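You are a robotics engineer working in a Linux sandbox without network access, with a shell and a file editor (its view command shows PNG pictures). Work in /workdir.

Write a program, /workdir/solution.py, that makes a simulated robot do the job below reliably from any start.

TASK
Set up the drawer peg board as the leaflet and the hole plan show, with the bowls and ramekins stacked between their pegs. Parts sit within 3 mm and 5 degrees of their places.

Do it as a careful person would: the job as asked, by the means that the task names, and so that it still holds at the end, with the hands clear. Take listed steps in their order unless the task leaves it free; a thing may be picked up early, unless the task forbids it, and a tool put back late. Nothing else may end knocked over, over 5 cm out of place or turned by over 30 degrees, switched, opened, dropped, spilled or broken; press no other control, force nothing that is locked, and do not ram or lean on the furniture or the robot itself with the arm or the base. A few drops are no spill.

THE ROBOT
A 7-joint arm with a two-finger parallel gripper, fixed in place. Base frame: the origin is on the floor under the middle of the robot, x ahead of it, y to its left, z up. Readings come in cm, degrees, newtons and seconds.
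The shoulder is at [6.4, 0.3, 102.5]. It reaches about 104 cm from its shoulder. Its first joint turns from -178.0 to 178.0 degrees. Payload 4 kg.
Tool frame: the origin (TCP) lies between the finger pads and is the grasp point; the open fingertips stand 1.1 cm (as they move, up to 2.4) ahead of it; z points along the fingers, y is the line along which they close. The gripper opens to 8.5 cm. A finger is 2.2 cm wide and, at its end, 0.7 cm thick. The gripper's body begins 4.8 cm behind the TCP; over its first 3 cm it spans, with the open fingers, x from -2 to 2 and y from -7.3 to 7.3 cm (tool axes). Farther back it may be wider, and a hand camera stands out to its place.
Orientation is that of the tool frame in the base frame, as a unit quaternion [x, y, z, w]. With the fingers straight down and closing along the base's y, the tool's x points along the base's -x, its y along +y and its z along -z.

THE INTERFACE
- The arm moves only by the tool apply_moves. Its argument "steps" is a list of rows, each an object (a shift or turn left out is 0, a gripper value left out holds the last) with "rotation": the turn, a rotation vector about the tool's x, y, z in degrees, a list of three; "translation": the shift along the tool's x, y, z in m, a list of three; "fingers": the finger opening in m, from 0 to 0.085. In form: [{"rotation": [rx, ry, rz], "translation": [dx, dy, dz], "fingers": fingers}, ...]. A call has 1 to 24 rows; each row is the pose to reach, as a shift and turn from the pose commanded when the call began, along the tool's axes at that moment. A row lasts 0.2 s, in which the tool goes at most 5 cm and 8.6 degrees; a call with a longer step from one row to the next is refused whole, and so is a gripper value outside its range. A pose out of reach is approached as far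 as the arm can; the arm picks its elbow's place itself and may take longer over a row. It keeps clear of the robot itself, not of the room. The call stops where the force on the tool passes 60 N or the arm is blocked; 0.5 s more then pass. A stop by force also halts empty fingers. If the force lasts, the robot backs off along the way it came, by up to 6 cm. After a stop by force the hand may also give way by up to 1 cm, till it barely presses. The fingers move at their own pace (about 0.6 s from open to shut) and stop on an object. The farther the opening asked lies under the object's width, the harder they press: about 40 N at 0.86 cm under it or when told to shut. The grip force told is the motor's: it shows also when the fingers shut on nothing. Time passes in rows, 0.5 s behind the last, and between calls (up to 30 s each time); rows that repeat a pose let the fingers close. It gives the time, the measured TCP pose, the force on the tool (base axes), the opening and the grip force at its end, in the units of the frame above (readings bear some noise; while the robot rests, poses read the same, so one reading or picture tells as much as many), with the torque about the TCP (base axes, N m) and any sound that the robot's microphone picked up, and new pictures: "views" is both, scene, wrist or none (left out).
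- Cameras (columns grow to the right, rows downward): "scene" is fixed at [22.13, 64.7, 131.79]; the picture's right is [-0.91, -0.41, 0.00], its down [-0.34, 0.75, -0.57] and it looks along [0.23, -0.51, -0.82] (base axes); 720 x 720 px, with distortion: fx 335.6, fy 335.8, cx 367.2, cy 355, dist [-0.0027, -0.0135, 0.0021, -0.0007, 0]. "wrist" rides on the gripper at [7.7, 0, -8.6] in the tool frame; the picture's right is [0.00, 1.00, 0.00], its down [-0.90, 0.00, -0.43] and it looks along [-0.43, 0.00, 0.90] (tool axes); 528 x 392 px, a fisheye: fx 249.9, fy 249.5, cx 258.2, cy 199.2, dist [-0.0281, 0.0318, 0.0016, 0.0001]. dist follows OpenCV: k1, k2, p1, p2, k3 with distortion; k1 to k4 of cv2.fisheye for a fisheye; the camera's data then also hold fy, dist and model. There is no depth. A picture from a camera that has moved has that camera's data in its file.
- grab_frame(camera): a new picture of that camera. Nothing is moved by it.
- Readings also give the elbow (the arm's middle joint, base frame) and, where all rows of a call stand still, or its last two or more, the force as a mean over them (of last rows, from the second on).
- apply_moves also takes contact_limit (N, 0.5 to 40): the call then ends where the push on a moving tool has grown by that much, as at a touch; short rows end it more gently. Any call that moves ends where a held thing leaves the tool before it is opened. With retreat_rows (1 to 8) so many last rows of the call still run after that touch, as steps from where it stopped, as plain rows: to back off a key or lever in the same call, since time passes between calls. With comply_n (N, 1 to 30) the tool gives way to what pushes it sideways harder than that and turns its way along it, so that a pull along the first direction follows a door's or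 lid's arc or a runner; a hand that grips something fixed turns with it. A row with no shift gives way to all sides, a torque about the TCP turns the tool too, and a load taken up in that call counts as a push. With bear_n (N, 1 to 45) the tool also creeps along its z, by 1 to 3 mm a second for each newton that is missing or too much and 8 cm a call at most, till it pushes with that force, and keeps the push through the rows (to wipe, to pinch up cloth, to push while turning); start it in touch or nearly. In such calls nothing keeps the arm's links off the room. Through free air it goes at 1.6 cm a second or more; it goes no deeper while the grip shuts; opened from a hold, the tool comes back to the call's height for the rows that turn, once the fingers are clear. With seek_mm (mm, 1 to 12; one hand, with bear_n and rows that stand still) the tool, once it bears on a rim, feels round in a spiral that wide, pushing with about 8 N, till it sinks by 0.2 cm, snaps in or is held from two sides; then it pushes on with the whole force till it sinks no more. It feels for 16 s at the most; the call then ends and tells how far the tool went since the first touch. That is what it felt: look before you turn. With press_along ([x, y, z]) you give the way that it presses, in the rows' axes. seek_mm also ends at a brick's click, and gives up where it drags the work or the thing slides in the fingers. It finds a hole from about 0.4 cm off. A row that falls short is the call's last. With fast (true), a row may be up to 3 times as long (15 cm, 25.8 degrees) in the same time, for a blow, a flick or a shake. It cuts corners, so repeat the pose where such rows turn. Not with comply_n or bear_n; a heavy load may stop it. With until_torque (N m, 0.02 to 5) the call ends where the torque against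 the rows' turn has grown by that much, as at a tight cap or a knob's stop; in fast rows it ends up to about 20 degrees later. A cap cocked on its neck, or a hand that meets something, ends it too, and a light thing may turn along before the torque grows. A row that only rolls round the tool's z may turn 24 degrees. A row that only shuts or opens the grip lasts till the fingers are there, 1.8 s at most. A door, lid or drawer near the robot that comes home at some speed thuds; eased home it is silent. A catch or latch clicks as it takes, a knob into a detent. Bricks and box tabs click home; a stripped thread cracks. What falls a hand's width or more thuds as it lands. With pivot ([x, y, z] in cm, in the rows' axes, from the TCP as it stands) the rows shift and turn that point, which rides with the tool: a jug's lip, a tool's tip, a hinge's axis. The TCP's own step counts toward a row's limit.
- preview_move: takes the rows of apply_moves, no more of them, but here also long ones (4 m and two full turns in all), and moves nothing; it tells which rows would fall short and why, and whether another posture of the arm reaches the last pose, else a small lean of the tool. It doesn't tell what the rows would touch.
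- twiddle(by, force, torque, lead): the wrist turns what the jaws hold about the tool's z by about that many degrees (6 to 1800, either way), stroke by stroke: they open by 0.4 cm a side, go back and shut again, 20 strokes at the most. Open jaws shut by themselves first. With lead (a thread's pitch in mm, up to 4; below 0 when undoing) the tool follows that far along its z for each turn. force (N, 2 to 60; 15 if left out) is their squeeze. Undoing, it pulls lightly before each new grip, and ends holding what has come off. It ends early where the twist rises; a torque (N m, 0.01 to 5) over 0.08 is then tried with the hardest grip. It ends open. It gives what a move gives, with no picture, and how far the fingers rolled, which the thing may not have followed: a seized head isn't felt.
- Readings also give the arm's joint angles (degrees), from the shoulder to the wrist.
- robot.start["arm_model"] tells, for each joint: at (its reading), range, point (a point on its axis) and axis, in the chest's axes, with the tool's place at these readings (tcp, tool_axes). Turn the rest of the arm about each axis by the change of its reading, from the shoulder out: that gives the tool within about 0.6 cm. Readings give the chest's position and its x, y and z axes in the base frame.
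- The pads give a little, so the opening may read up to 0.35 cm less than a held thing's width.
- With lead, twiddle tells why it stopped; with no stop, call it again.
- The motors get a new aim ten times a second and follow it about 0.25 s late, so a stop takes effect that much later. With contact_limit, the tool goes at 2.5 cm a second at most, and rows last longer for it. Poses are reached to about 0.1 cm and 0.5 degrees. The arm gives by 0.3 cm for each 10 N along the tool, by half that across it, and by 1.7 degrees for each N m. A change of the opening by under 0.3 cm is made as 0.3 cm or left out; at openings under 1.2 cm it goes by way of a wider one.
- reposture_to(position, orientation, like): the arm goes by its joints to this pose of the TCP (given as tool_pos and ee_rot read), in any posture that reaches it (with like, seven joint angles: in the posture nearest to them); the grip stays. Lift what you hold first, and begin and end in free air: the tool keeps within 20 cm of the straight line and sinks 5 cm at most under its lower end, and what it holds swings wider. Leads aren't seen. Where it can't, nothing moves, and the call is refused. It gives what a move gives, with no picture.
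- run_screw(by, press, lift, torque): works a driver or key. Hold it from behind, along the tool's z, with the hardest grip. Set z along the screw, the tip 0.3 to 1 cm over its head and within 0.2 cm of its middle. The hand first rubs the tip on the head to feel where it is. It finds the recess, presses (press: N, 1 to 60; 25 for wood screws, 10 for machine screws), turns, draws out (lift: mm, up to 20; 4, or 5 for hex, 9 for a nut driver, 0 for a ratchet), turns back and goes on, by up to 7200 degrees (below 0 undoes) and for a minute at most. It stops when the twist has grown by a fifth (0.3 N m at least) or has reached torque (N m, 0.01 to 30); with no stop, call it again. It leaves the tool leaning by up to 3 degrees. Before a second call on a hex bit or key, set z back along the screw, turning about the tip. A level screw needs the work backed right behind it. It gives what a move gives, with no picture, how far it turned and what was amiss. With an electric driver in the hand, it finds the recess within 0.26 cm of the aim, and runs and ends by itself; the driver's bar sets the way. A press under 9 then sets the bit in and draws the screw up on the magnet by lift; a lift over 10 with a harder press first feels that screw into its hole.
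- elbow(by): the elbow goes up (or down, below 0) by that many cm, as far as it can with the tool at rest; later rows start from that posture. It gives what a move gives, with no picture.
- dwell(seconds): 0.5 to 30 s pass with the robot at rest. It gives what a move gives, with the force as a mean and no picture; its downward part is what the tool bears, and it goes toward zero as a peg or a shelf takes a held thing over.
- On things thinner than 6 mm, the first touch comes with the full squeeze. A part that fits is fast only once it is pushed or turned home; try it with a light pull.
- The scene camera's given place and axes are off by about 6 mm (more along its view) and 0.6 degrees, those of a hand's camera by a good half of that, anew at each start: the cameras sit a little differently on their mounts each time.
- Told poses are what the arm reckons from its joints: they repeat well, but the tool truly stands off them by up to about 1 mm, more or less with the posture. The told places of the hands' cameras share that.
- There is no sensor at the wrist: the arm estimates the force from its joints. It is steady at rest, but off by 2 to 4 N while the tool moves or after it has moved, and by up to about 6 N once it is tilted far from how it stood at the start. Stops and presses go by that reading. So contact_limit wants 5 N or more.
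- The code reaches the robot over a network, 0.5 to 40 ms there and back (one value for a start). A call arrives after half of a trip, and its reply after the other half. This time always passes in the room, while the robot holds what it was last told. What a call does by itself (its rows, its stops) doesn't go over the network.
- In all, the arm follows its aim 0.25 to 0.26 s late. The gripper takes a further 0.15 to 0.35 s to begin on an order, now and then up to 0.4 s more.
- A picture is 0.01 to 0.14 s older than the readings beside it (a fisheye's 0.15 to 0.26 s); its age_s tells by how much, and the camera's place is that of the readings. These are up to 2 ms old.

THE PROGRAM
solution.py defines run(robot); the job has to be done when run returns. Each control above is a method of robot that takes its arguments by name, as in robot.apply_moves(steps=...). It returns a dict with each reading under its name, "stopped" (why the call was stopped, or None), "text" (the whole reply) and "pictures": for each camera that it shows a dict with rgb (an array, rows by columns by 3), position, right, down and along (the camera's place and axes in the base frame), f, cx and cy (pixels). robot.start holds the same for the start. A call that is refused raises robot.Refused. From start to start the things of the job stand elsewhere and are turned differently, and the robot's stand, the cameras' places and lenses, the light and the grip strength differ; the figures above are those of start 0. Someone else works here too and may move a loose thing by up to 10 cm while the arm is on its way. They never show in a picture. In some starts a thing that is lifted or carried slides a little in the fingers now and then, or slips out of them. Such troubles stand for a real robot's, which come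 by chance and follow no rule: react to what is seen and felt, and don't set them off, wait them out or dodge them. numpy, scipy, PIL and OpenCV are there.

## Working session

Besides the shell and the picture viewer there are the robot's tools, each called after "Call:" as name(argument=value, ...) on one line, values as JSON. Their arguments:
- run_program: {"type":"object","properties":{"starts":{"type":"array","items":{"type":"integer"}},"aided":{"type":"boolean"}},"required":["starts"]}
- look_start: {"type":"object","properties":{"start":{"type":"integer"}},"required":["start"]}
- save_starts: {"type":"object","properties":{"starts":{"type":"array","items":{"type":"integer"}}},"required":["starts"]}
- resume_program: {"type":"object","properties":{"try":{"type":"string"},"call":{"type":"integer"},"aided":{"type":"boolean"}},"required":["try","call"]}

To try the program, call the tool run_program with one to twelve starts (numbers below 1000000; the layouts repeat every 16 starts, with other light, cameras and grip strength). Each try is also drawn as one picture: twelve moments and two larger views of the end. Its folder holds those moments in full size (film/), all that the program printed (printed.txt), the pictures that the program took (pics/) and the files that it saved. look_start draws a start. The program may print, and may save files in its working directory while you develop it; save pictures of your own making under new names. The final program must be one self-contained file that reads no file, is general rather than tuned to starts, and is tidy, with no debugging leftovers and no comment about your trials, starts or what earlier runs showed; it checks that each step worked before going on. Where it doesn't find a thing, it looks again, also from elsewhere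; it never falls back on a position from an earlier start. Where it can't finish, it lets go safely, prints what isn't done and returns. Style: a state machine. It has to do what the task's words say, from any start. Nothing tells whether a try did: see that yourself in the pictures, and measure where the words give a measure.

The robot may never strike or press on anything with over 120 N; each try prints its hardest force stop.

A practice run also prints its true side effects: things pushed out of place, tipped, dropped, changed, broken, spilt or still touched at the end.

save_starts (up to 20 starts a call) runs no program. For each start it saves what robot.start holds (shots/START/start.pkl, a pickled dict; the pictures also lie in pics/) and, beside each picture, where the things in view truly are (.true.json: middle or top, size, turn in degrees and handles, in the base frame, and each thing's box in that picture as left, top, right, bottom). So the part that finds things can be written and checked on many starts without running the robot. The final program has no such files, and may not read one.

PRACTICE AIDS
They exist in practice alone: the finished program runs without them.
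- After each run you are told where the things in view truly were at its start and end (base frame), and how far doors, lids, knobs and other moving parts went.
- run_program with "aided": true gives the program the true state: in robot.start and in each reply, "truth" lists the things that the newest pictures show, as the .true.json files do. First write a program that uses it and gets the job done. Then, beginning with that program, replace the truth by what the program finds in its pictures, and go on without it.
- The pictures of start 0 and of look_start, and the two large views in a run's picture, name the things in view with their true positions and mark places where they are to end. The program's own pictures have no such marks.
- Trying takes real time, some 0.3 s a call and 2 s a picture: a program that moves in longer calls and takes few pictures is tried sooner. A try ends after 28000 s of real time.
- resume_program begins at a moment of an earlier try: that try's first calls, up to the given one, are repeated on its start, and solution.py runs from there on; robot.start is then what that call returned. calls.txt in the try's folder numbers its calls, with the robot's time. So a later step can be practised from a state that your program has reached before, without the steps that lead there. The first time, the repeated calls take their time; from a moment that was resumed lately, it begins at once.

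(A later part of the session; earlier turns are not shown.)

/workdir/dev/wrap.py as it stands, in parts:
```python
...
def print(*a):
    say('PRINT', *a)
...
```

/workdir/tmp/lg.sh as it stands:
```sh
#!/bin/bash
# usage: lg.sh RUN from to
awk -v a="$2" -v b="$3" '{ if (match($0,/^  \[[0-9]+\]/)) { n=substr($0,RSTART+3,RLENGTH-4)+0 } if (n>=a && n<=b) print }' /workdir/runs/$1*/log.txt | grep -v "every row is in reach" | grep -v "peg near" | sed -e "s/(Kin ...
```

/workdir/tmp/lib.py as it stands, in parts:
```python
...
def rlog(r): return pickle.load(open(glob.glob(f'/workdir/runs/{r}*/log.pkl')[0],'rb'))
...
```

```bash
cd /workdir && python3 - <<'EOF'
exec(open('tmp/lib.py').read())
L=rlog('012_start5')
for i,(t,d) in enumerate(L):
    if 'elbow' in d and 176<i<215: print(i,t,d['tool_pos'],d['elbow'],[round(q) for q in d['joint angles']],(d.get('stopped') or '')[:40])
EOF
grep -n "halted\|setback" runs/012_start5/log.txt | head -5 | cut -c1-150; tmp/lg.sh 012_start8 372 412 150 | grep -v "## \|board " | head -60
```

```text
178 EXAMINE [37.63, 21.97, 86.78] [22.1, -1.91, 141.28] [-4, 23, -46, 131, 52, 18, -41] 
180 APPROACH [35.57, 29.9, 87.21] [35.12, 1.99, 132.81] [6, 45, -64, 105, 46, 61, 8] 
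181 APPROACH [35.62, 29.88, 81.82] [37.1, 3.9, 130.59] [9, 49, -58, 108, 52, 54, 4] 
182 APPROACH [35.64, 29.88, 81.84] [37.1, 3.9, 130.59] [9, 49, -58, 108, 52, 54, 4] 
183 GRASP [35.64, 29.9, 78.25] [38.5, 5.31, 128.7] [11, 52, -55, 110, 56, 50, 0] 
184 GRASP [35.64, 29.89, 78.25] [38.5, 5.31, 128.7] [11, 52, -55, 110, 56, 50, 0] 
185 GRASP [35.62, 29.85, 79.78] [37.9, 4.69, 129.6] [10, 51, -56, 109, 54, 52, 2] 
186 GRASP [35.6, 29.88, 89.97] [34.09, 1.29, 133.8] [4, 43, -67, 103, 43, 65, 10] 
188 CARRY [38.26, 40.37, 94.15] [44.61, -10.49, 89.4] [-13, 109, -102, 80, 24, 68, 81] 
189 INSERT [38.27, 40.43, 86.64] [43.49, -10.29, 86.41] [-14, 113, -96, 76, 25, 70, 89] 
190 INSERT [38.3, 40.42, 84.4] [43.49, -10.29, 86.41] [-14, 113, -92, 75, 23, 70, 94] 
191 INSERT [38.16, 40.36, 83.78] [43.41, -10.3, 86.1] [-14, 114, -92, 75, 23, 70, 94] 
192 INSERT [38.29, 40.42, 83.68] [43.41, -10.2, 86.0] [-14, 114, -92, 74, 23, 70, 94] 
193 INSERT [38.29, 40.4, 82.36] [43.2, -10.0, 85.4] [-13, 115, -91, 73, 22, 71, 96] 
194 RELEASE [38.3, 40.39, 82.36] [43.19, -9.99, 85.49] [-13, 115, -91, 73, 22, 71, 96] 
195 RELEASE [38.3, 40.41, 84.99] [43.79, -10.4, 87.2] [-14, 112, -92, 75, 21, 69, 94] 
196 RELEASE [38.25, 40.45, 90.3] [44.79, -11.0, 90.43] [-14, 108, -93, 78, 18, 67, 90] 
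198 APPROACH [33.73, 31.65, 106.13] [21.91, 2.71, 141.39] [12, 23, -54, 84, 19, 82, -18] 
199 APPROACH [33.71, 31.67, 106.08] [14.0, 7.92, 143.01] [48, 16, -2, 86, 0, 79, 1] 
201 APPROACH [29.8, 25.93, 87.23] [15.1, 11.51, 141.9] [54, 20, 8, 119, -4, 41, -54] 
202 GRASP [29.82, 26.02, 86.36] [15.58, 12.09, 141.6] [54, 21, 8, 120, -4, 39, -54] 
203 GRASP [29.78, 25.99, 82.62] [17.69, 14.52, 140.19] [53, 26, 7, 122, -6, 32, -53] 
204 GRASP [29.78, 25.99, 82.64] [17.7, 14.39, 140.2] [53, 26, 7, 122, -6, 32, -53] 
205 GRASP [29.76, 25.95, 84.17] [16.8, 13.38, 140.9] [53, 24, 8, 121, -5, 35, -54] 
206 GRASP [29.73, 25.93, 94.55] [11.92, 7.3, 143.5] [54, 13, 8, 112, -2, 55, -56] 
208 CARRY [39.85, 38.7, 94.46] [24.7, 13.91, 137.5] [38, 34, -18, 81, 11, 67, 59] 
209 CARRY [39.85, 38.7, 94.48] [24.7, 13.91, 137.5] [38, 34, -18, 81, 11, 67, 59] 
210 INSERT [39.74, 38.69, 86.87] [26.89, 15.89, 135.38] [39, 39, -17, 87, 13, 56, 57] 
211 INSERT [39.78, 38.64, 84.63] [27.6, 16.6, 134.49] [39, 41, -16, 89, 13, 53, 57] 
212 INSERT [39.73, 38.62, 84.05] [27.79, 16.8, 134.32] [39, 41, -16, 89, 14, 52, 57] 
213 INSERT [39.77, 38.66, 82.71] [28.18, 17.29, 133.7] [39, 42, -16, 90, 14, 50, 56] 
214 RELEASE [39.76, 38.64, 82.7] [28.18, 17.29, 133.7] [39, 42, -16, 90, 14, 50, 56] 
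196:   setback INSERT ('peg', 'C4') -> INSERT call 91
215:   setback CHECK ('peg', 'C4') -> SURVEY call 100
353:   halted: stopped in row 5: the held thing left the tool; the commanded pose is now the measured one
354:   setback GRASP ('peg', 'C4') -> RECOVER call 154
694:   setback INSERT ('peg', 'B9') -> INSERT call 313
  [372] n=2 t=715.8 p=[50.49, 43.11, 87.64] F=[-0.7, -0.9, 1.0] op=1.4 q=[67, 56, 17, 60, 19, 72, -18]   
  [374] n=10 t=718.4 p=[51.09, 35.12, 88.69] F=[0.1, 0.9, 0.5] op=1.4 q=[36, 34, -1, 93, -1, 38, 2] PIC  
   placed 2 [-0.07  0.07  0.08] 0.0 [1.] ['truth-mine [ 0.16 -0.06 -2.17] tilt 0']
  [376] n=20 t=724.5 p=[14.65, 54.04, 86.48] F=[-0.4, 0.6, 0.4] op=7.04 q=[70, 43, -19, 80, 16, 58, 19] PIC  
   found [-0.    0.13  0.  ] (array([0.99]), array([14.77, 54.46, 77.2 ]), [])
  [377] n=12 t=727.5 p=[14.65, 54.26, 81.1] F=[-0.7, 0.0, -0.7] op=7.04 q=[71, 47, -17, 83, 16, 51, 19]   
  [378] n=5 t=729.0 p=[14.65, 54.27, 81.13] F=[-0.8, 0.1, -0.7] op=7.04 q=[71, 47, -17, 83, 16, 51, 19] PIC  
   found [-0.01 -0.03  0.  ] (array([0.74]), array([14.76, 54.42, 77.2 ]), [])
  [379] n=9 t=731.5 p=[14.72, 54.41, 77.58] F=[-0.2, 0.5, 0.6] op=7.04 q=[72, 50, -16, 84, 17, 47, 18]   
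  [380] n=2 t=733.3 p=[14.72, 54.41, 77.61] F=[-0.5, 1.1, 0.8] op=5.39 q=[72, 50, -16, 84, 17, 47, 18]   
  [381] n=4 t=734.6 p=[14.75, 54.43, 79.15] F=[-2.3, 0.0, -0.3] op=5.39 q=[72, 49, -16, 83, 17, 49, 18]   
  [382] n=5 t=736.2 p=[14.67, 54.23, 89.43] F=[-0.1, 0.8, 0.6] op=5.39 q=[70, 41, -19, 78, 14, 62, 20]   
  [384] n=22 t=741.4 p=[55.17, 27.17, 89.13] F=[-0.6, 0.0, -1.2] op=5.39 q=[21, 42, -13, 76, 9, 62, 55] PIC  
   load [0.03 0.   0.32] [ 0.   -2.21  0.  ] [[0.85]] top [55.18 27.21 88.42] lean 1.49 []
  [385] n=2 t=742.5 p=[55.17, 27.17, 89.14] F=[-0.7, 0.0, -1.2] op=5.39 q=[21, 42, -13, 76, 9, 62, 55]   
  [386] n=18 t=746.6 p=[55.04, 27.21, 81.0] F=[-1.3, -0.6, 0.7] op=5.39 q=[22, 48, -12, 81, 10, 52, 54]   
  [387] n=6 t=748.4 p=[55.1, 27.23, 79.87] F=[0.4, 0.5, 0.3] op=5.39 q=[22, 49, -12, 81, 11, 50, 54]   
  [388] n=10 t=750.6 p=[55.1, 27.17, 79.44] F=[-0.2, 0.1, 1.6] op=5.39 q=[22, 49, -12, 81, 11, 50, 54]  stopped in row 9: the force on the tool change
   set down at [-0.04  0.14  0.38]
  [389] n=2 t=752.0 p=[55.1, 27.17, 79.44] F=[-0.2, 0.1, 1.5] op=6.32 q=[22, 49, -12, 81, 11, 50, 54]   
  [390] n=5 t=753.5 p=[55.07, 27.1, 82.41] F=[-0.1, -0.1, 1.6] op=6.32 q=[21, 47, -13, 80, 10, 53, 54]   
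  [391] n=4 t=754.9 p=[55.16, 27.29, 86.64] F=[-0.5, -0.3, 0.1] op=6.32 q=[21, 44, -14, 77, 10, 60, 54]   
  [393] n=18 t=759.1 p=[48.87, 23.6, 82.74] F=[-0.3, 0.9, 0.7] op=6.32 q=[28, 32, 0, 112, -5, 20, 6] PIC  
   placed 0 [-0.1   0.14 -0.33] 0.0 [0.53] []
  [395] n=17 t=764.9 p=[66.05, 1.23, 86.07] F=[-0.5, 0.6, 0.3] op=7.04 q=[5, 48, 9, 67, -8, 65, 6] PIC  
   found [-0.04  0.02  0.  ] (array([0.96]), array([65.74,  1.  , 77.2 ]), [])
  [396] n=12 t=768.0 p=[65.97, 1.28, 80.81] F=[0.1, 0.2, 0.2] op=7.04 q=[5, 52, 10, 70, -10, 58, 7]   
  [397] n=5 t=769.5 p=[65.98, 1.28, 80.83] F=[0.0, 0.2, 0.2] op=7.04 q=[5, 52, 10, 70, -10, 58, 7] PIC  
   found [-0.02 -0.01  0.  ] (array([0.87]), array([65.72,  0.99, 77.2 ]), [])
  [398] n=8 t=771.7 p=[65.82, 1.12, 77.42] F=[-0.7, -0.1, 1.4] op=7.04 q=[5, 54, 9, 72, -10, 54, 8]   
  [399] n=2 t=773.5 p=[65.83, 1.11, 77.45] F=[-0.8, -0.1, 1.2] op=5.49 q=[5, 54, 9, 72, -10, 54, 8]   
  [400] n=4 t=774.9 p=[65.81, 1.09, 78.99] F=[-0.5, -0.4, -1.0] op=5.49 q=[5, 53, 9, 72, -10, 56, 8]   
  [401] n=5 t=776.4 p=[65.79, 0.96, 89.06] F=[-0.4, -0.3, -1.0] op=5.49 q=[5, 46, 10, 66, -8, 68, 6]   
  [403] n=17 t=780.6 p=[54.91, 27.02, 89.38] F=[-0.5, 0.0, 0.6] op=5.49 q=[21, 42, -13, 76, 9, 63, 55] PIC  
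   load [ 0.04 -0.    0.07] [ 0.   -2.22 -0.  ] [[0.85]] top [54.91 26.96 89.09] lean 1.04 []
  [404] n=2 t=781.6 p=[54.91, 27.02, 89.38] F=[-0.3, 0.1, 0.6] op=5.49 q=[21, 42, -13, 76, 9, 63, 55]   
  [405] n=18 t=785.8 p=[54.99, 27.24, 81.54] F=[0.2, -0.8, 0.9] op=5.49 q=[22, 47, -11, 80, 8, 53, 55]  stopped in row 18: the force on the tool chang
   set down at [-0.1   0.04  2.64]
  [406] n=6 t=787.6 p=[54.95, 27.03, 89.27] F=[-0.3, 0.5, 0.3] op=5.49 q=[22, 42, -12, 76, 7, 63, 56]   
   setback SET_DOWN ('ramekin', 0) -> CARRY call 406
  [407] preview_move {'stopped': None, 'text': 'would fall short: row 3, 4 (row 3: joint 7 at its end (1 is at the shoulder); short by 0.0 cm and 19.0
  [409] n=9 t=790.2 p=[37.58, 27.22, 105.99] F=[0.2, 0.4, -0.3] op=5.49 q=[36, 15, -5, 87, 1, 78, 1]   
  [410] repost n=0 t=791.1 p=[37.65, 27.78, 105.94] F=[-0.9, 0.5, 0.4] op=5.49 q=[42, 16, 1, 86, 0, 79, 1]   
  [412] n=24 t=796.5 p=[55.06, 26.91, 89.2] F=[0.0, 0.2, -0.7] op=5.49 q=[44, 43, 30, 76, -21, 66, -104]   
```

```bash
cd /workdir; wc -l src/*.py dev/*.py; cat build.sh; cat src/80_job.py
```

```text
   177 src/10_geometry.py
   117 src/20_board.py
    54 src/25_hand.py
    45 src/30_colour.py
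   188 src/35_parts.py
    68 src/40_find.py
    24 src/45_stereo.py
   129 src/48_survey.py
   111 src/50_arm.py
   116 src/60_room.py
   208 src/70_plan.py
   514 src/80_job.py
    40 dev/base.py
    30 dev/e1.py
    56 dev/e2.py
    46 dev/e3.py
    93 dev/e4.py
    75 dev/e5.py
    82 dev/e6.py
    38 dev/head.py
    47 dev/wrap.py
  2258 total
#!/bin/bash
# usage: build.sh [dev files...]
cd /workdir; cat src/*.py "$@" dev/wrap.py > solution.py; python3 -c "import ast;ast.parse(open('solution.py').read())"


class State(Enum):
    FIND_BOARD = auto()
    CALIBRATE = auto()
    SURVEY = auto()
    CHOOSE = auto()
    EXAMINE = auto()
    APPROACH = auto()
    GRASP = auto()
    CARRY = auto()
    INSERT = auto()
    SET_DOWN = auto()
    RELEASE = auto()
    CHECK = auto()
    RECOVER = auto()
    GIVE_UP = auto()
    PARK = auto()
    DONE = auto()


HELD_OPENING = {PEG: (1.5, 2.4), BLUE: (0.2, 1.0), TEAL: (0.2, 1.0), RAMEKIN: (4.8, 5.9)}
SURVEY_STOPS = [(-11, -15, 0), (-38, -17, 10), (-33, -6, 30), (0, -4, 35), (31, -6, 30), (33, -12, 10), (11, -15, 0)]
PECKS = 0.13 * np.array([(0, 0), (0, 0), (0, 0), (1, 0), (-1, 0), (0, 1), (0, -1), (2, 0), (-2, 0)])
MOST_SETBACKS = 30


class Job:
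    """The state machine. Each state is the method of its name, and returns the next state."""

    def __init__(self, robot):
        self.robot = robot
        self.arm = Arm(robot)
        self.room = self.planner = None
        self.mount, self.grey = np.zeros(6), np.ones(3)
        self.slot = self.goal = self.part = self.held = self.stance = None
        self.examined, self.close_views = [], []
        self.second_tries = Counter()
        self.report = []  # dbg
        self.surveyed = False
        self.surveys = self.fruitless = self.setbacks = self.misses = 0

    def run(self):
        state = State.FIND_BOARD
        while state is not State.DONE:
            self.robot.tag = state.name; dbg("##", state.name, (self.slot[0].name, self.slot[1]) if self.slot else "")  # dbg
            try:
                state = getattr(self, state.name.lower())()
            except (Halted, self.robot.Refused) as trouble:
                say("   halted:", trouble)  # dbg
                after = {State.GIVE_UP: State.PARK, State.PARK: State.DONE}
                state = after.get(state) or self.setback(State.RECOVER)

    def setback(self, state):
        """Counts a step that did not work, and gives up when there have been too many."""
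        self.setbacks += 1
        say("   setback", self.robot.tag, self.slot and (self.slot[0].name, self.slot[1]), "->", state.name, "call", len(self.robot.log) - 1)  # dbg
        return state if self.setbacks <= MOST_SETBACKS else State.GIVE_UP

    # Looking and moving

    def view(self):
        arm = self.arm
        return paint(mask_hand(View(arm.reply["pictures"]["wrist"], self.mount), arm.position, arm.axes, arm.opening), self.grey)

    def home(self):
        outward = self.arm.azimuth(self.room.board.centre)
        return np.array([*(self.arm.shoulder + 42 * turn("z", outward)[:, 0])[:2], self.room.table + 32]), hand_axes(outward)

    def straighten(self):
        """Goes to the home pose in the posture with the elbow up."""
        arm, (position, axes) = self.arm, self.home()
        path = self.planner.path(position, axes, self.held)
        if arm.can_follow(path):
            arm.go(*path)
        elif arm.aim[2] < position[2] - 4:
            inward = unit((position - arm.aim) * [1, 1, 0])
            arm.go(path[0], (np.array([*(arm.aim + 6 * inward)[:2], position[2] - 4]), arm.aim_axes))
        arm.repose(position, axes)

    def travel(self, position, axes):
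        """Goes to a pose clear of everything, and gives the view from there."""
        arm = self.arm
        path = self.planner.path(position, axes, self.held)
        if (self.held is None and arm.elbow_offset() > 11 and len(path) > 1) or not arm.can_follow(path):
            self.straighten()
            path = self.planner.path(position, axes, self.held)
            if not arm.can_follow(path):
                raise Halted("the pose is out of reach")
        arm.go(*path, picture=True)
        return self.view()

    def look_from(self, position, axes):
        self.arm.go((position, axes), picture=True)
        return self.view()

    def holds(self):
        low, high = HELD_OPENING[self.held.kind]
        return low < self.arm.opening < high

    def load(self):
        return self.held.carried(self.arm.position, self.arm.axes)

    def track_board(self, view):
        """Measures the board anew; tells whether it is still about where it was."""
        room = self.room
        covers = room.parts() + ([self.load()] if self.held else [])
        view = without(view, covers)
        holes, pixels = measure_holes(view, room.board)
        expected = view.at(view.clear, room.board.point(DOTS))[1].sum()
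        if len(holes) >= 6 and np.ptp(GRID[holes], axis=0)[:2].min() > 0:
            board, misfit = fit_board(view, room.board, holes, pixels, True)
            dbg("   board", len(holes), expected, board.centre - room.board.centre, board.yaw - room.board.yaw, misfit)  # dbg
            if misfit > 0.6 or flat_distance(board.centre, room.board.centre) > 0.5:
                return False
            if len(holes) >= 12:
                room.board = board
        return len(holes) >= 0.3 * expected - 2

    def measure_load(self, view):
        """Measures how the held part sits in the fingers now; tells whether it could be seen.

        A picture cannot tell a peg's slide from its swing, so the slide is left to the touch of the pin.
        A dish is taken to sit as it did unless the picture clearly says otherwise.
        """
        arm, load = self.arm, self.load()
        grip = arm.position + 1.2 * arm.axes[:, 2]
        if load.kind is PEG:
            swing = np.arange(-14, 14.1, 0.5)
            turns = Rotation.from_rotvec(np.radians(swing)[:, None] * arm.axes[:, 1])
            tops, ups = grip + turns.apply(load.top - grip), turns.apply(load.up)
            best = (peg_clearness(view, tops, ups) - 0.004 * np.abs(swing)).argmax()
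            frame = np.column_stack([np.cross(arm.axes[:, 1], -load.up), arm.axes[:, 1], -load.up])
            fitted = fit_part([view], Part(PEG, tops[best], ups[best]), (0, 0.1, 0, 1, 3, 0), frame, grip, 0.2)
        else:
            view = without(view, [part for part in self.room.parts() if part.kind is load.kind])
            fitted = fit_part([view], load, (0, 0, 0.5, 0, 5, 0), arm.axes, grip, 1.0)
        dbg("   load", (fitted.top - load.top) @ arm.axes, np.degrees(np.cross(load.up, fitted.up)) @ arm.axes, fitted.shares, "top", fitted.top, "lean", fitted.lean, truth_near(arm.reply, fitted))  # dbg
        if fitted.share < 0.45:
            return False
        if load.kind is PEG or np.linalg.norm(fitted.top - load.top) > 0.35 or fitted.up @ load.up < np.cos(np.radians(3)):
            if load.kind is not PEG: say("   slid", self.slot[0].name, (fitted.top - load.top) @ arm.axes, np.degrees(np.cross(load.up, fitted.up)) @ arm.axes, fitted.share, len(self.robot.log) - 1)  # dbg
            self.held = fitted.within(arm.position, arm.axes)
        return True

    def find_again(self, view):
        """The chosen part as this view shows it, near where it was; or None."""
        part, axes = self.part, self.room.board.axes
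        if part.lean > 10:
            self.close_views.append(view)
            fitted = fit_part([without(v, self.standing()) for v in self.close_views], part, ANY_WAY)
            return fitted if fitted.shares[-1].mean() > 0.4 else None
        if part.kind is PEG:
            guesses = standing_pegs(view, part.top, axes, (1.7, 1.7))
        else:
            guesses = [fit_part([view], Part(part.kind, part.top), LEVEL)]
            if guesses[0].share < 0.6:
                others = [other for other in self.room.parts() if other is not part and other.kind is part.kind]
                guesses = [dish for dish in upright_dishes(view, part.kind, part.top, axes, (12, 12))
                           if all(flat_distance(dish.top, other.top) > part.kind.radius for other in others)]
        guesses = [guess for guess in guesses if guess.share > 0.55]
        return min(guesses, key=lambda guess: flat_distance(guess.top, part.top), default=None)

    def standing(self):
        return [part for part in self.room.parts() if part.kind is PEG and part.lean < 45 and part is not self.part]

    def update_part(self, part):
        self.room.loose = [other for other in self.room.loose if other is not self.part] + [part]
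        if any(other is self.part for other in self.examined):
            self.examined.append(part)
        self.part = part

    def plan_grasp(self):
        """A grasp of the chosen part that leads to its place, or else to a rest from which that can be reached."""
        place = self.room.place_of(*self.slot)
        grasp = self.planner.direct(self.part, place)
        if grasp:
            return grasp
        for grasp in self.planner.grasps(self.part, direct=False)[:3]:
            if self.planner.relay(self.part.within(grasp.position, grasp.axes), grasp.axes, place, [self.part]):
                return grasp
        return None

    # States

    def find_board(self):
        """Finds the board in the scene camera, if need be with the arm out of the way, or in the hand's camera."""
        arm = self.arm
        ahead = np.array([40.0, 20.0, arm.shoulder[2] - 27])
        arm.shift(max(6.0, arm.shoulder[2] + 4 - arm.aim[2]) * UP)
        for outward in (None, -20, 20, 60, 90):
            if outward is None:
                pictures = self.robot.grab_frame(camera="scene")["pictures"]
            else:
                arm.repose(arm.shoulder + turn("z", outward) @ [44, 0, 6], hand_axes(outward, 25))
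                arm.go((arm.aim, arm.aim_axes), picture=True)
                pictures = {**self.robot.grab_frame(camera="scene")["pictures"], **arm.reply["pictures"]}
            for picture in pictures.values():
                found = find_board(View(picture), ahead, 75)
                if found:
                    self.room = Room(found[0])
                    camera = arm.reply.get("pictures", {}).get("wrist") or self.robot.grab_frame(camera="wrist")["pictures"]["wrist"]
                    self.planner = Planner(arm, self.room, (camera["position"] - arm.position) @ arm.axes)
                    return State.CALIBRATE
        return State.GIVE_UP

    def calibrate(self):
        """Looks at the board's holes from five sides, to learn how the hand's camera really sits."""
        arm, board = self.arm, self.room.board
        arm.fingers = WIDE
        arm.repose(*self.home())
        sights = []
        for local, facing, pitch, roll in (((0, -3, 22), 0, 20, 0), ((4, -3, 14), 90, 0, 0), ((0, -3, 14), 0, 0, 25),
                                           ((-4, -3, 14), -90, 0, 0), ((0, -3, 14), 0, 0, -25)):
            position = board.point(local)
            axes = hand_axes(arm.azimuth(position) + facing, pitch, roll)
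            while arm.joints_for(position, axes) is None and flat_distance(position, arm.shoulder) > 40:
                position = position - unit((position - arm.shoulder) * [1, 1, 0])
            view = self.look_from(position, axes)
            found = find_board(view, board.centre, 30)
            if found:
                board = found[0]
                sights.append((view, *measure_holes(view, board)))
        if len(sights) < 4:
            return self.setback(State.FIND_BOARD)
        self.mount, board, misfit = fit_mount(sights, board)
        dbg("cal", np.degrees(self.mount[:3]), self.mount[3:], misfit); dbg("MOUNT", self.mount.tolist(), board.centre.tolist(), [board.yaw])  # dbg
        if misfit > 0.4:
            return self.setback(State.CALIBRATE)
        self.room.board, self.grey = board, table_grey(sights[0][0], board)
        return State.SURVEY

    def survey(self):
        """Looks over the whole table, each time from slightly other places, and takes stock."""
        arm, room = self.arm, self.room
        arm.fingers = WIDE
        jitter = [(0, 0, 0), (6, 4, -3), (-6, -3, -3), (0, 7, 2)][self.surveys % 4]
        self.surveys += 1
        views, raised = [], []
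        for u, v, pitch in SURVEY_STOPS:
            point = room.board.point(np.add([u, v, 33], jitter))
            views.append(self.travel(*self.planner.vantage(point, pitch, -2.5 * (pitch > 5))))
            if pitch > 5:
                views.append(self.look_from(arm.aim + 5 * arm.aim_axes[:, 1], arm.aim_axes))
                raised.append(raised_points(*views[-2:], room.table))
        if not self.locate_board(best_views(views, Part(BLUE, room.board.centre))):
            return self.setback(State.SURVEY)
        take_stock(views, room)
        in_rack = [part for part in room.loose if part.kind is PEG and room.plate().beside(part.top) > 0]
        if room.rack is None and len(in_rack) >= 3:
            room.note_rack(in_rack)
        room.note_clutter(np.concatenate(raised))
        lost = len(PEG_HOLES) - sum(part.kind is PEG for part in room.parts())
        if lost > 0 and self.surveys > 1:
            room.loose += fallen_pegs(views, room)[:lost]
        if self.surveys == 1:
            room.on_table = np.array([part.top[:2] for part in room.loose]).reshape(-1, 2)
        self.surveyed = True
        say("survey: seated", len(room.seated), "stacked", list(room.stacked.values()), "loose", "".join(p.kind.name[0].upper() if p.lean < 30 else p.kind.name[0] for p in room.loose))  # dbg
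        for p in room.loose: dbg("    ", p.kind.name, room.board.local(p.top), round(p.lean), p.shares.mean(1))  # dbg
        return State.CHOOSE

    def locate_board(self, views):
        """Finds the board again in views from above, wherever it has got to."""
        room = self.room
        for view in views:
            holes, _ = measure_holes(view, room.board)
            found = find_board(view, room.board.centre, 32, 12)
            if found and found[1] > len(holes) + 6:
                room.board = found[0]
        sights = [(view, *measure_holes(view, room.board)) for view in views]
        if sum(len(holes) for _, holes, _ in sights) < 15:
            return False
        _, room.board, misfit = fit_mount(sights, room.board, self.mount)
        return misfit < 0.5

    def choose(self):
        """Picks the next step of the leaflet and a part for it. Work ends only on a survey that finds nothing to do."""
        room = self.room
        missing = room.missing()
        if not missing:
            return State.PARK if self.surveyed else State.SURVEY
        self.slot = missing[0]
        place = room.place_of(*self.slot)
        parts = [part for part in room.loose if part.kind is self.slot[0]]
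        origin = place.top if self.slot[0] is PEG else self.arm.shoulder
        for self.part in sorted(parts, key=lambda part: (part.lean < 10, room.plate().beside(part.top) > 0,
                                                         flat_distance(part.top, origin))):
            if self.part.lean > 10 and not any(other is self.part for other in self.examined):
                return State.EXAMINE
            self.stance = self.plan_grasp()
            if self.stance:
                self.fruitless = 0
                return State.APPROACH
        self.fruitless += 1
        return self.setback(State.SURVEY) if self.fruitless < 5 else State.GIVE_UP

    def examine(self):
        """Looks closely, from two sides, at a part that has fallen."""
        part, self.arm.fingers = self.part, WIDE
        above = np.array([*part.middle[:2], self.room.ceiling() + 14])
        self.close_views = [self.travel(*self.planner.vantage(above, 20, aside)) for aside in (-5, 5)]
        views = [without(view, self.standing()) for view in self.close_views]
        if part.kind is PEG:
            part = settle_lying(views, part.middle, heading(part.up))
            ways = [fit_part(views, way, ANY_WAY) for way in (part, part.inverted())]
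            marks = [np.nansum([pin_contrast(view, way) for view in views]) + 2 * way.shares[:, :2].mean() for way in ways]
            part = ways[int(np.argmax(marks))]
            dbg("   ends", marks, [w.shares.mean(0) for w in ways], [[pin_contrast(v, w) for v in views] for w in ways])  # dbg
        else:
            part = fit_part(views, part, ANY_WAY)
        say("   examined", self.room.board.local(part.middle), round(part.lean), round(heading(-part.up) - self.room.board.yaw), part.share, truth_near(self.arm.reply, part))  # dbg
        if part.share < 0.5:
            self.room.loose = [other for other in self.room.loose if other is not self.part]
            return self.setback(State.CHOOSE)
        self.examined.append(self.part)
        self.update_part(part)
        return State.CHOOSE

    def approach(self):
        """Goes above the part and then close to it, and makes sure at both places that it has not moved."""
        arm, hover = self.arm, self.planner.hover(self.stance)
        arm.fingers, self.surveyed = self.stance.opening, False
        view = self.travel(hover, self.stance.axes)
        while True:
            part = self.find_again(view)
            moved = part and part.top - self.part.top
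            dbg("   found", moved, part and (part.shares.mean(1), part.top, truth_near(arm.reply, part)))  # dbg
            if part:
                self.update_part(part)
            if part is None or np.linalg.norm(moved) > 0.7:
                say("   moved", self.slot[0].name, moved)  # dbg
                break
            self.stance = self.stance._replace(position=self.stance.position + moved)
            if np.linalg.norm(self.stance.position - arm.aim) < 7:
                return State.GRASP
            if arm.feel(self.stance.position - 3.5 * self.stance.way - arm.aim, 8):
                self.planner.failed.append(self.stance)
                break
            view = self.look_from(arm.aim, arm.aim_axes)
        arm.go((hover, self.stance.axes), step=2.0)
        return self.setback(State.CHOOSE if part else State.SURVEY)

    def grasp(self):
        """Feels its way round the part, shuts the fingers, lifts it and measures how it sits."""
        arm, stance, room = self.arm, self.stance, self.room
        touched = np.linalg.norm(stance.position - arm.aim) > 4.2 and arm.feel(stance.position - 3.7 * stance.way - arm.aim, 8)
        touched = touched or arm.bring(np.zeros(3), stance.position, 8)
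        if not touched or np.linalg.norm(arm.position - stance.position) < 0.35:
            self.held = centred(self.part.within(arm.position, arm.axes))
            arm.grip(0.0)
        if self.held is None or not self.holds():
            self.held = None
            self.planner.failed.append(stance)
            arm.grip(stance.opening)
            arm.go((stance.position - 3 * stance.way, stance.axes), (self.planner.hover(stance), stance.axes))
            return self.setback(State.SURVEY)
        room.loose = [part for part in room.loose if part is not self.part]
        self.goal, self.misses = None, 0
        arm.shift(1.5 * UP, step=1.0)
        arm.go((self.planner.hover(stance._replace(position=arm.aim), self.held), arm.aim_axes))
        return State.CARRY

    def carry(self):
        """Takes the part above its place, or above a rest, and lines it up there by what the camera shows."""
        arm, room, planner = self.arm, self.room, self.planner
        place = room.place_of(*self.slot)
        self.goal, self.stance = None, planner.placing(self.held, place, arm.aim_axes)
        if self.stance is None:
            self.goal = planner.relay(self.held, arm.aim_axes, place) or planner.relay(self.held, arm.aim_axes, None)
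            if self.goal is None:
                return State.GIVE_UP
            self.stance = planner.placing(self.held, self.goal, arm.aim_axes)
            say("   relay to", room.board.local(self.goal.middle))  # dbg
        view = self.travel(planner.hover(self.stance, self.held), self.stance.axes)
        if not self.track_board(view) and not self.locate_board([view]):
            return self.setback(State.CARRY)
        self.measure_load(view)
        return State.INSERT if self.goal is None and self.held.kind is PEG else State.SET_DOWN

    def insert(self):
        """Looks at peg and hole from close by, lines the pin up and pushes it home."""
        arm, planner = self.arm, self.planner
        for _ in range(3):
            stance = planner.stance_for(self.held, self.room.place_of(*self.slot), arm.aim_axes)
            if flat_distance(stance.position, arm.aim) > 1.0:
                arm.go((planner.hover(stance, self.held), stance.axes))
            view = self.look_from(stance.position + 4.2 * UP, stance.axes)
            if not self.track_board(view):
                return self.setback(State.CARRY)
            if self.measure_load(view) and self.load().lean < 1.5:
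                break
        hole, tip = self.room.board.hole(self.slot[1]), self.held.foot - PIN * self.held.up
        beside = unit(arm.axes[:, 1] * [1, 1, 0])
        feeler = PECKS[self.misses % len(PECKS)]
        aim = hole + feeler[0] * np.cross(beside, UP) + feeler[1] * beside
        touched = arm.bring(tip, aim + 1.0 * UP, 10)
        for height in (0.4, 0.25):
            touched = touched or arm.bring(tip, aim + height * UP, 10, 0.15)
            if flat_distance(arm.position + arm.axes @ tip, aim) < 0.06:
                break
        before = arm.position + arm.axes @ tip - hole  # dbg
        touched = touched or arm.feel((hole[2] - PIN - 0.35 - (arm.position + arm.axes @ tip)[2]) * UP, 11, 0.15)
        depth = hole[2] - (arm.position + arm.axes @ tip)[2]
        dbg("   insert from", before, "depth", depth, touched)  # dbg
        if depth > PIN - 0.25:
            return State.RELEASE
        say("   miss depth", round(depth, 2))  # dbg
        self.held = Part(PEG, self.held.top + depth * self.held.up, self.held.up)
        self.misses += 1
        arm.shift(2.5 * UP, step=1.0)
        return self.setback(State.INSERT)

    def set_down(self):
        """Lowers a dish on its stack, or any part on its rest, until it is borne."""
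        arm, planner, held = self.arm, self.planner, self.held
        goal = self.goal or self.room.place_of(*self.slot)
        self.stance = stance = planner.stance_for(held, goal, arm.aim_axes)
        arm.go((planner.hover(stance, held), stance.axes))
        touched = arm.bring(held.top, goal.top + 2.0 * UP, 7)
        if not touched:
            arm.bring(held.top, goal.top + 0.9 * UP, 7, 0.25)
            arm.bring(held.top, goal.top - 0.1 * UP, 5, 0.12)
        gap = self.load().top - goal.top
        dbg("   set down at", gap @ self.room.board.axes)  # dbg
        if gap[2] < (0.9 if held.kind in PINCH_DEPTH else 0.4) or self.misses >= 4:
            return State.RELEASE
        self.misses += 1
        self.planner.failed.append(stance)
        arm.go((planner.hover(stance, held), stance.axes), step=2.0)
        return self.setback(State.CARRY)

    def release(self):
        """Lets go and draws back."""
        arm = self.arm
        part = self.goal or self.room.place_of(*self.slot)
        stance = self.planner.stance_for(self.held, part, arm.aim_axes)._replace(position=arm.position)
        self.held = None
        arm.grip(stance.opening)
        arm.shift(-3 * stance.way, step=1.2)
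        self.room.loose.append(part)
        hover = self.planner.hover(stance)
        arm.go((np.array([*hover[:2], max(hover[2], part.top[2] + 5.5)]), arm.aim_axes), picture=self.slot[0] is PEG)
        return State.CHOOSE if self.goal else State.CHECK

    def check(self):
        """Measures where the part has come to stand. A dish that is a little off is put down again."""
        room, (kind, slot) = self.room, self.slot
        if kind is PEG:
            view = self.view()
        else:
            view = self.travel(*self.planner.vantage(room.place_of(kind, slot).top + (9 + 2 * kind.radius) * UP, 15))
            self.track_board(view)
        room.loose.pop()
        place = room.place_of(kind, slot)
        seen = fit_part([view], place, (0.3, 0.3, 0.3, 1, 1, 0) if kind is PEG else (0.7, 0.7, 0.5, 0, 0, 0))
        dbg("   placed", slot, (seen.top - place.top) @ room.board.axes, seen.lean, seen.shares.mean(0), truth_near(self.arm.reply, seen))  # dbg
        if seen.share < 0.5 or np.linalg.norm(seen.top - place.top) > (0.5 if kind is PEG else 0.9):
            return self.setback(State.SURVEY)
        if kind is PEG:
            room.seated.add(slot)
            return State.CHOOSE
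        seen = fit_part([view], Part(kind, [*seen.top[:2], place.top[2]]), LEVEL)
        self.report.append(f"{kind.name[0]}{slot}:{np.round((seen.top - place.top) @ room.board.axes, 2)[:2]}")  # dbg
        if flat_distance(seen.top, place.top) > 0.19 and self.second_tries[self.slot] < 3:
            self.second_tries[self.slot] += 1
            room.loose.append(seen)
        else:
            room.stacked[kind] += 1
        return State.CHOOSE

    def recover(self):
        """After a move that was cut short: rises, and goes on with the part in hand or with a new survey."""
        arm = self.arm
        if self.held and not self.holds():
            self.held = None
        if self.room is None:
            return State.FIND_BOARD
        if self.stance:
            self.planner.failed.append(self.stance)
        here = Stance(arm.aim, arm.aim_axes, max(arm.opening, 0.0), -UP)
        arm.go((self.planner.hover(here, self.held), arm.aim_axes), step=2.0)
        if self.held:
            return State.CARRY
        return State.SURVEY if self.surveys else State.CALIBRATE

    def give_up(self):
        """Lays down what the hand still holds."""
        arm = self.arm
        if self.held and self.holds():
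            rest = self.planner.relay(self.held, arm.aim_axes, None)
            if rest:
                stance = self.planner.placing(self.held, rest, arm.aim_axes)
                self.travel(self.planner.hover(stance, self.held), stance.axes)
            arm.feel((self.room.table - self.load().surface()[:, 2].min()) * UP, 6)
            arm.grip(LET_GO[self.held.kind])
            self.held = None
            arm.shift(10 * UP, step=2.0)
        return State.PARK

    def park(self):
        """Takes the hand out of the way and tells how the job stands."""
        if self.room is None:
            print("Not done: the peg board was not found.")
            return State.DONE
        for k in range(0, len(self.report), 10): say(*self.report[k:k + 10])  # dbg
        undone = [f"peg in {slot}" if kind is PEG else f"{kind.name} {slot + 1}" for kind, slot in self.room.missing()]
        print("Not done: " + ", ".join(undone) + "." if undone else "The peg board is set up.")
        self.arm.go(*self.planner.path(*self.home(), self.held))
        return State.DONE


def run(robot):
    Job(robot).run()
```

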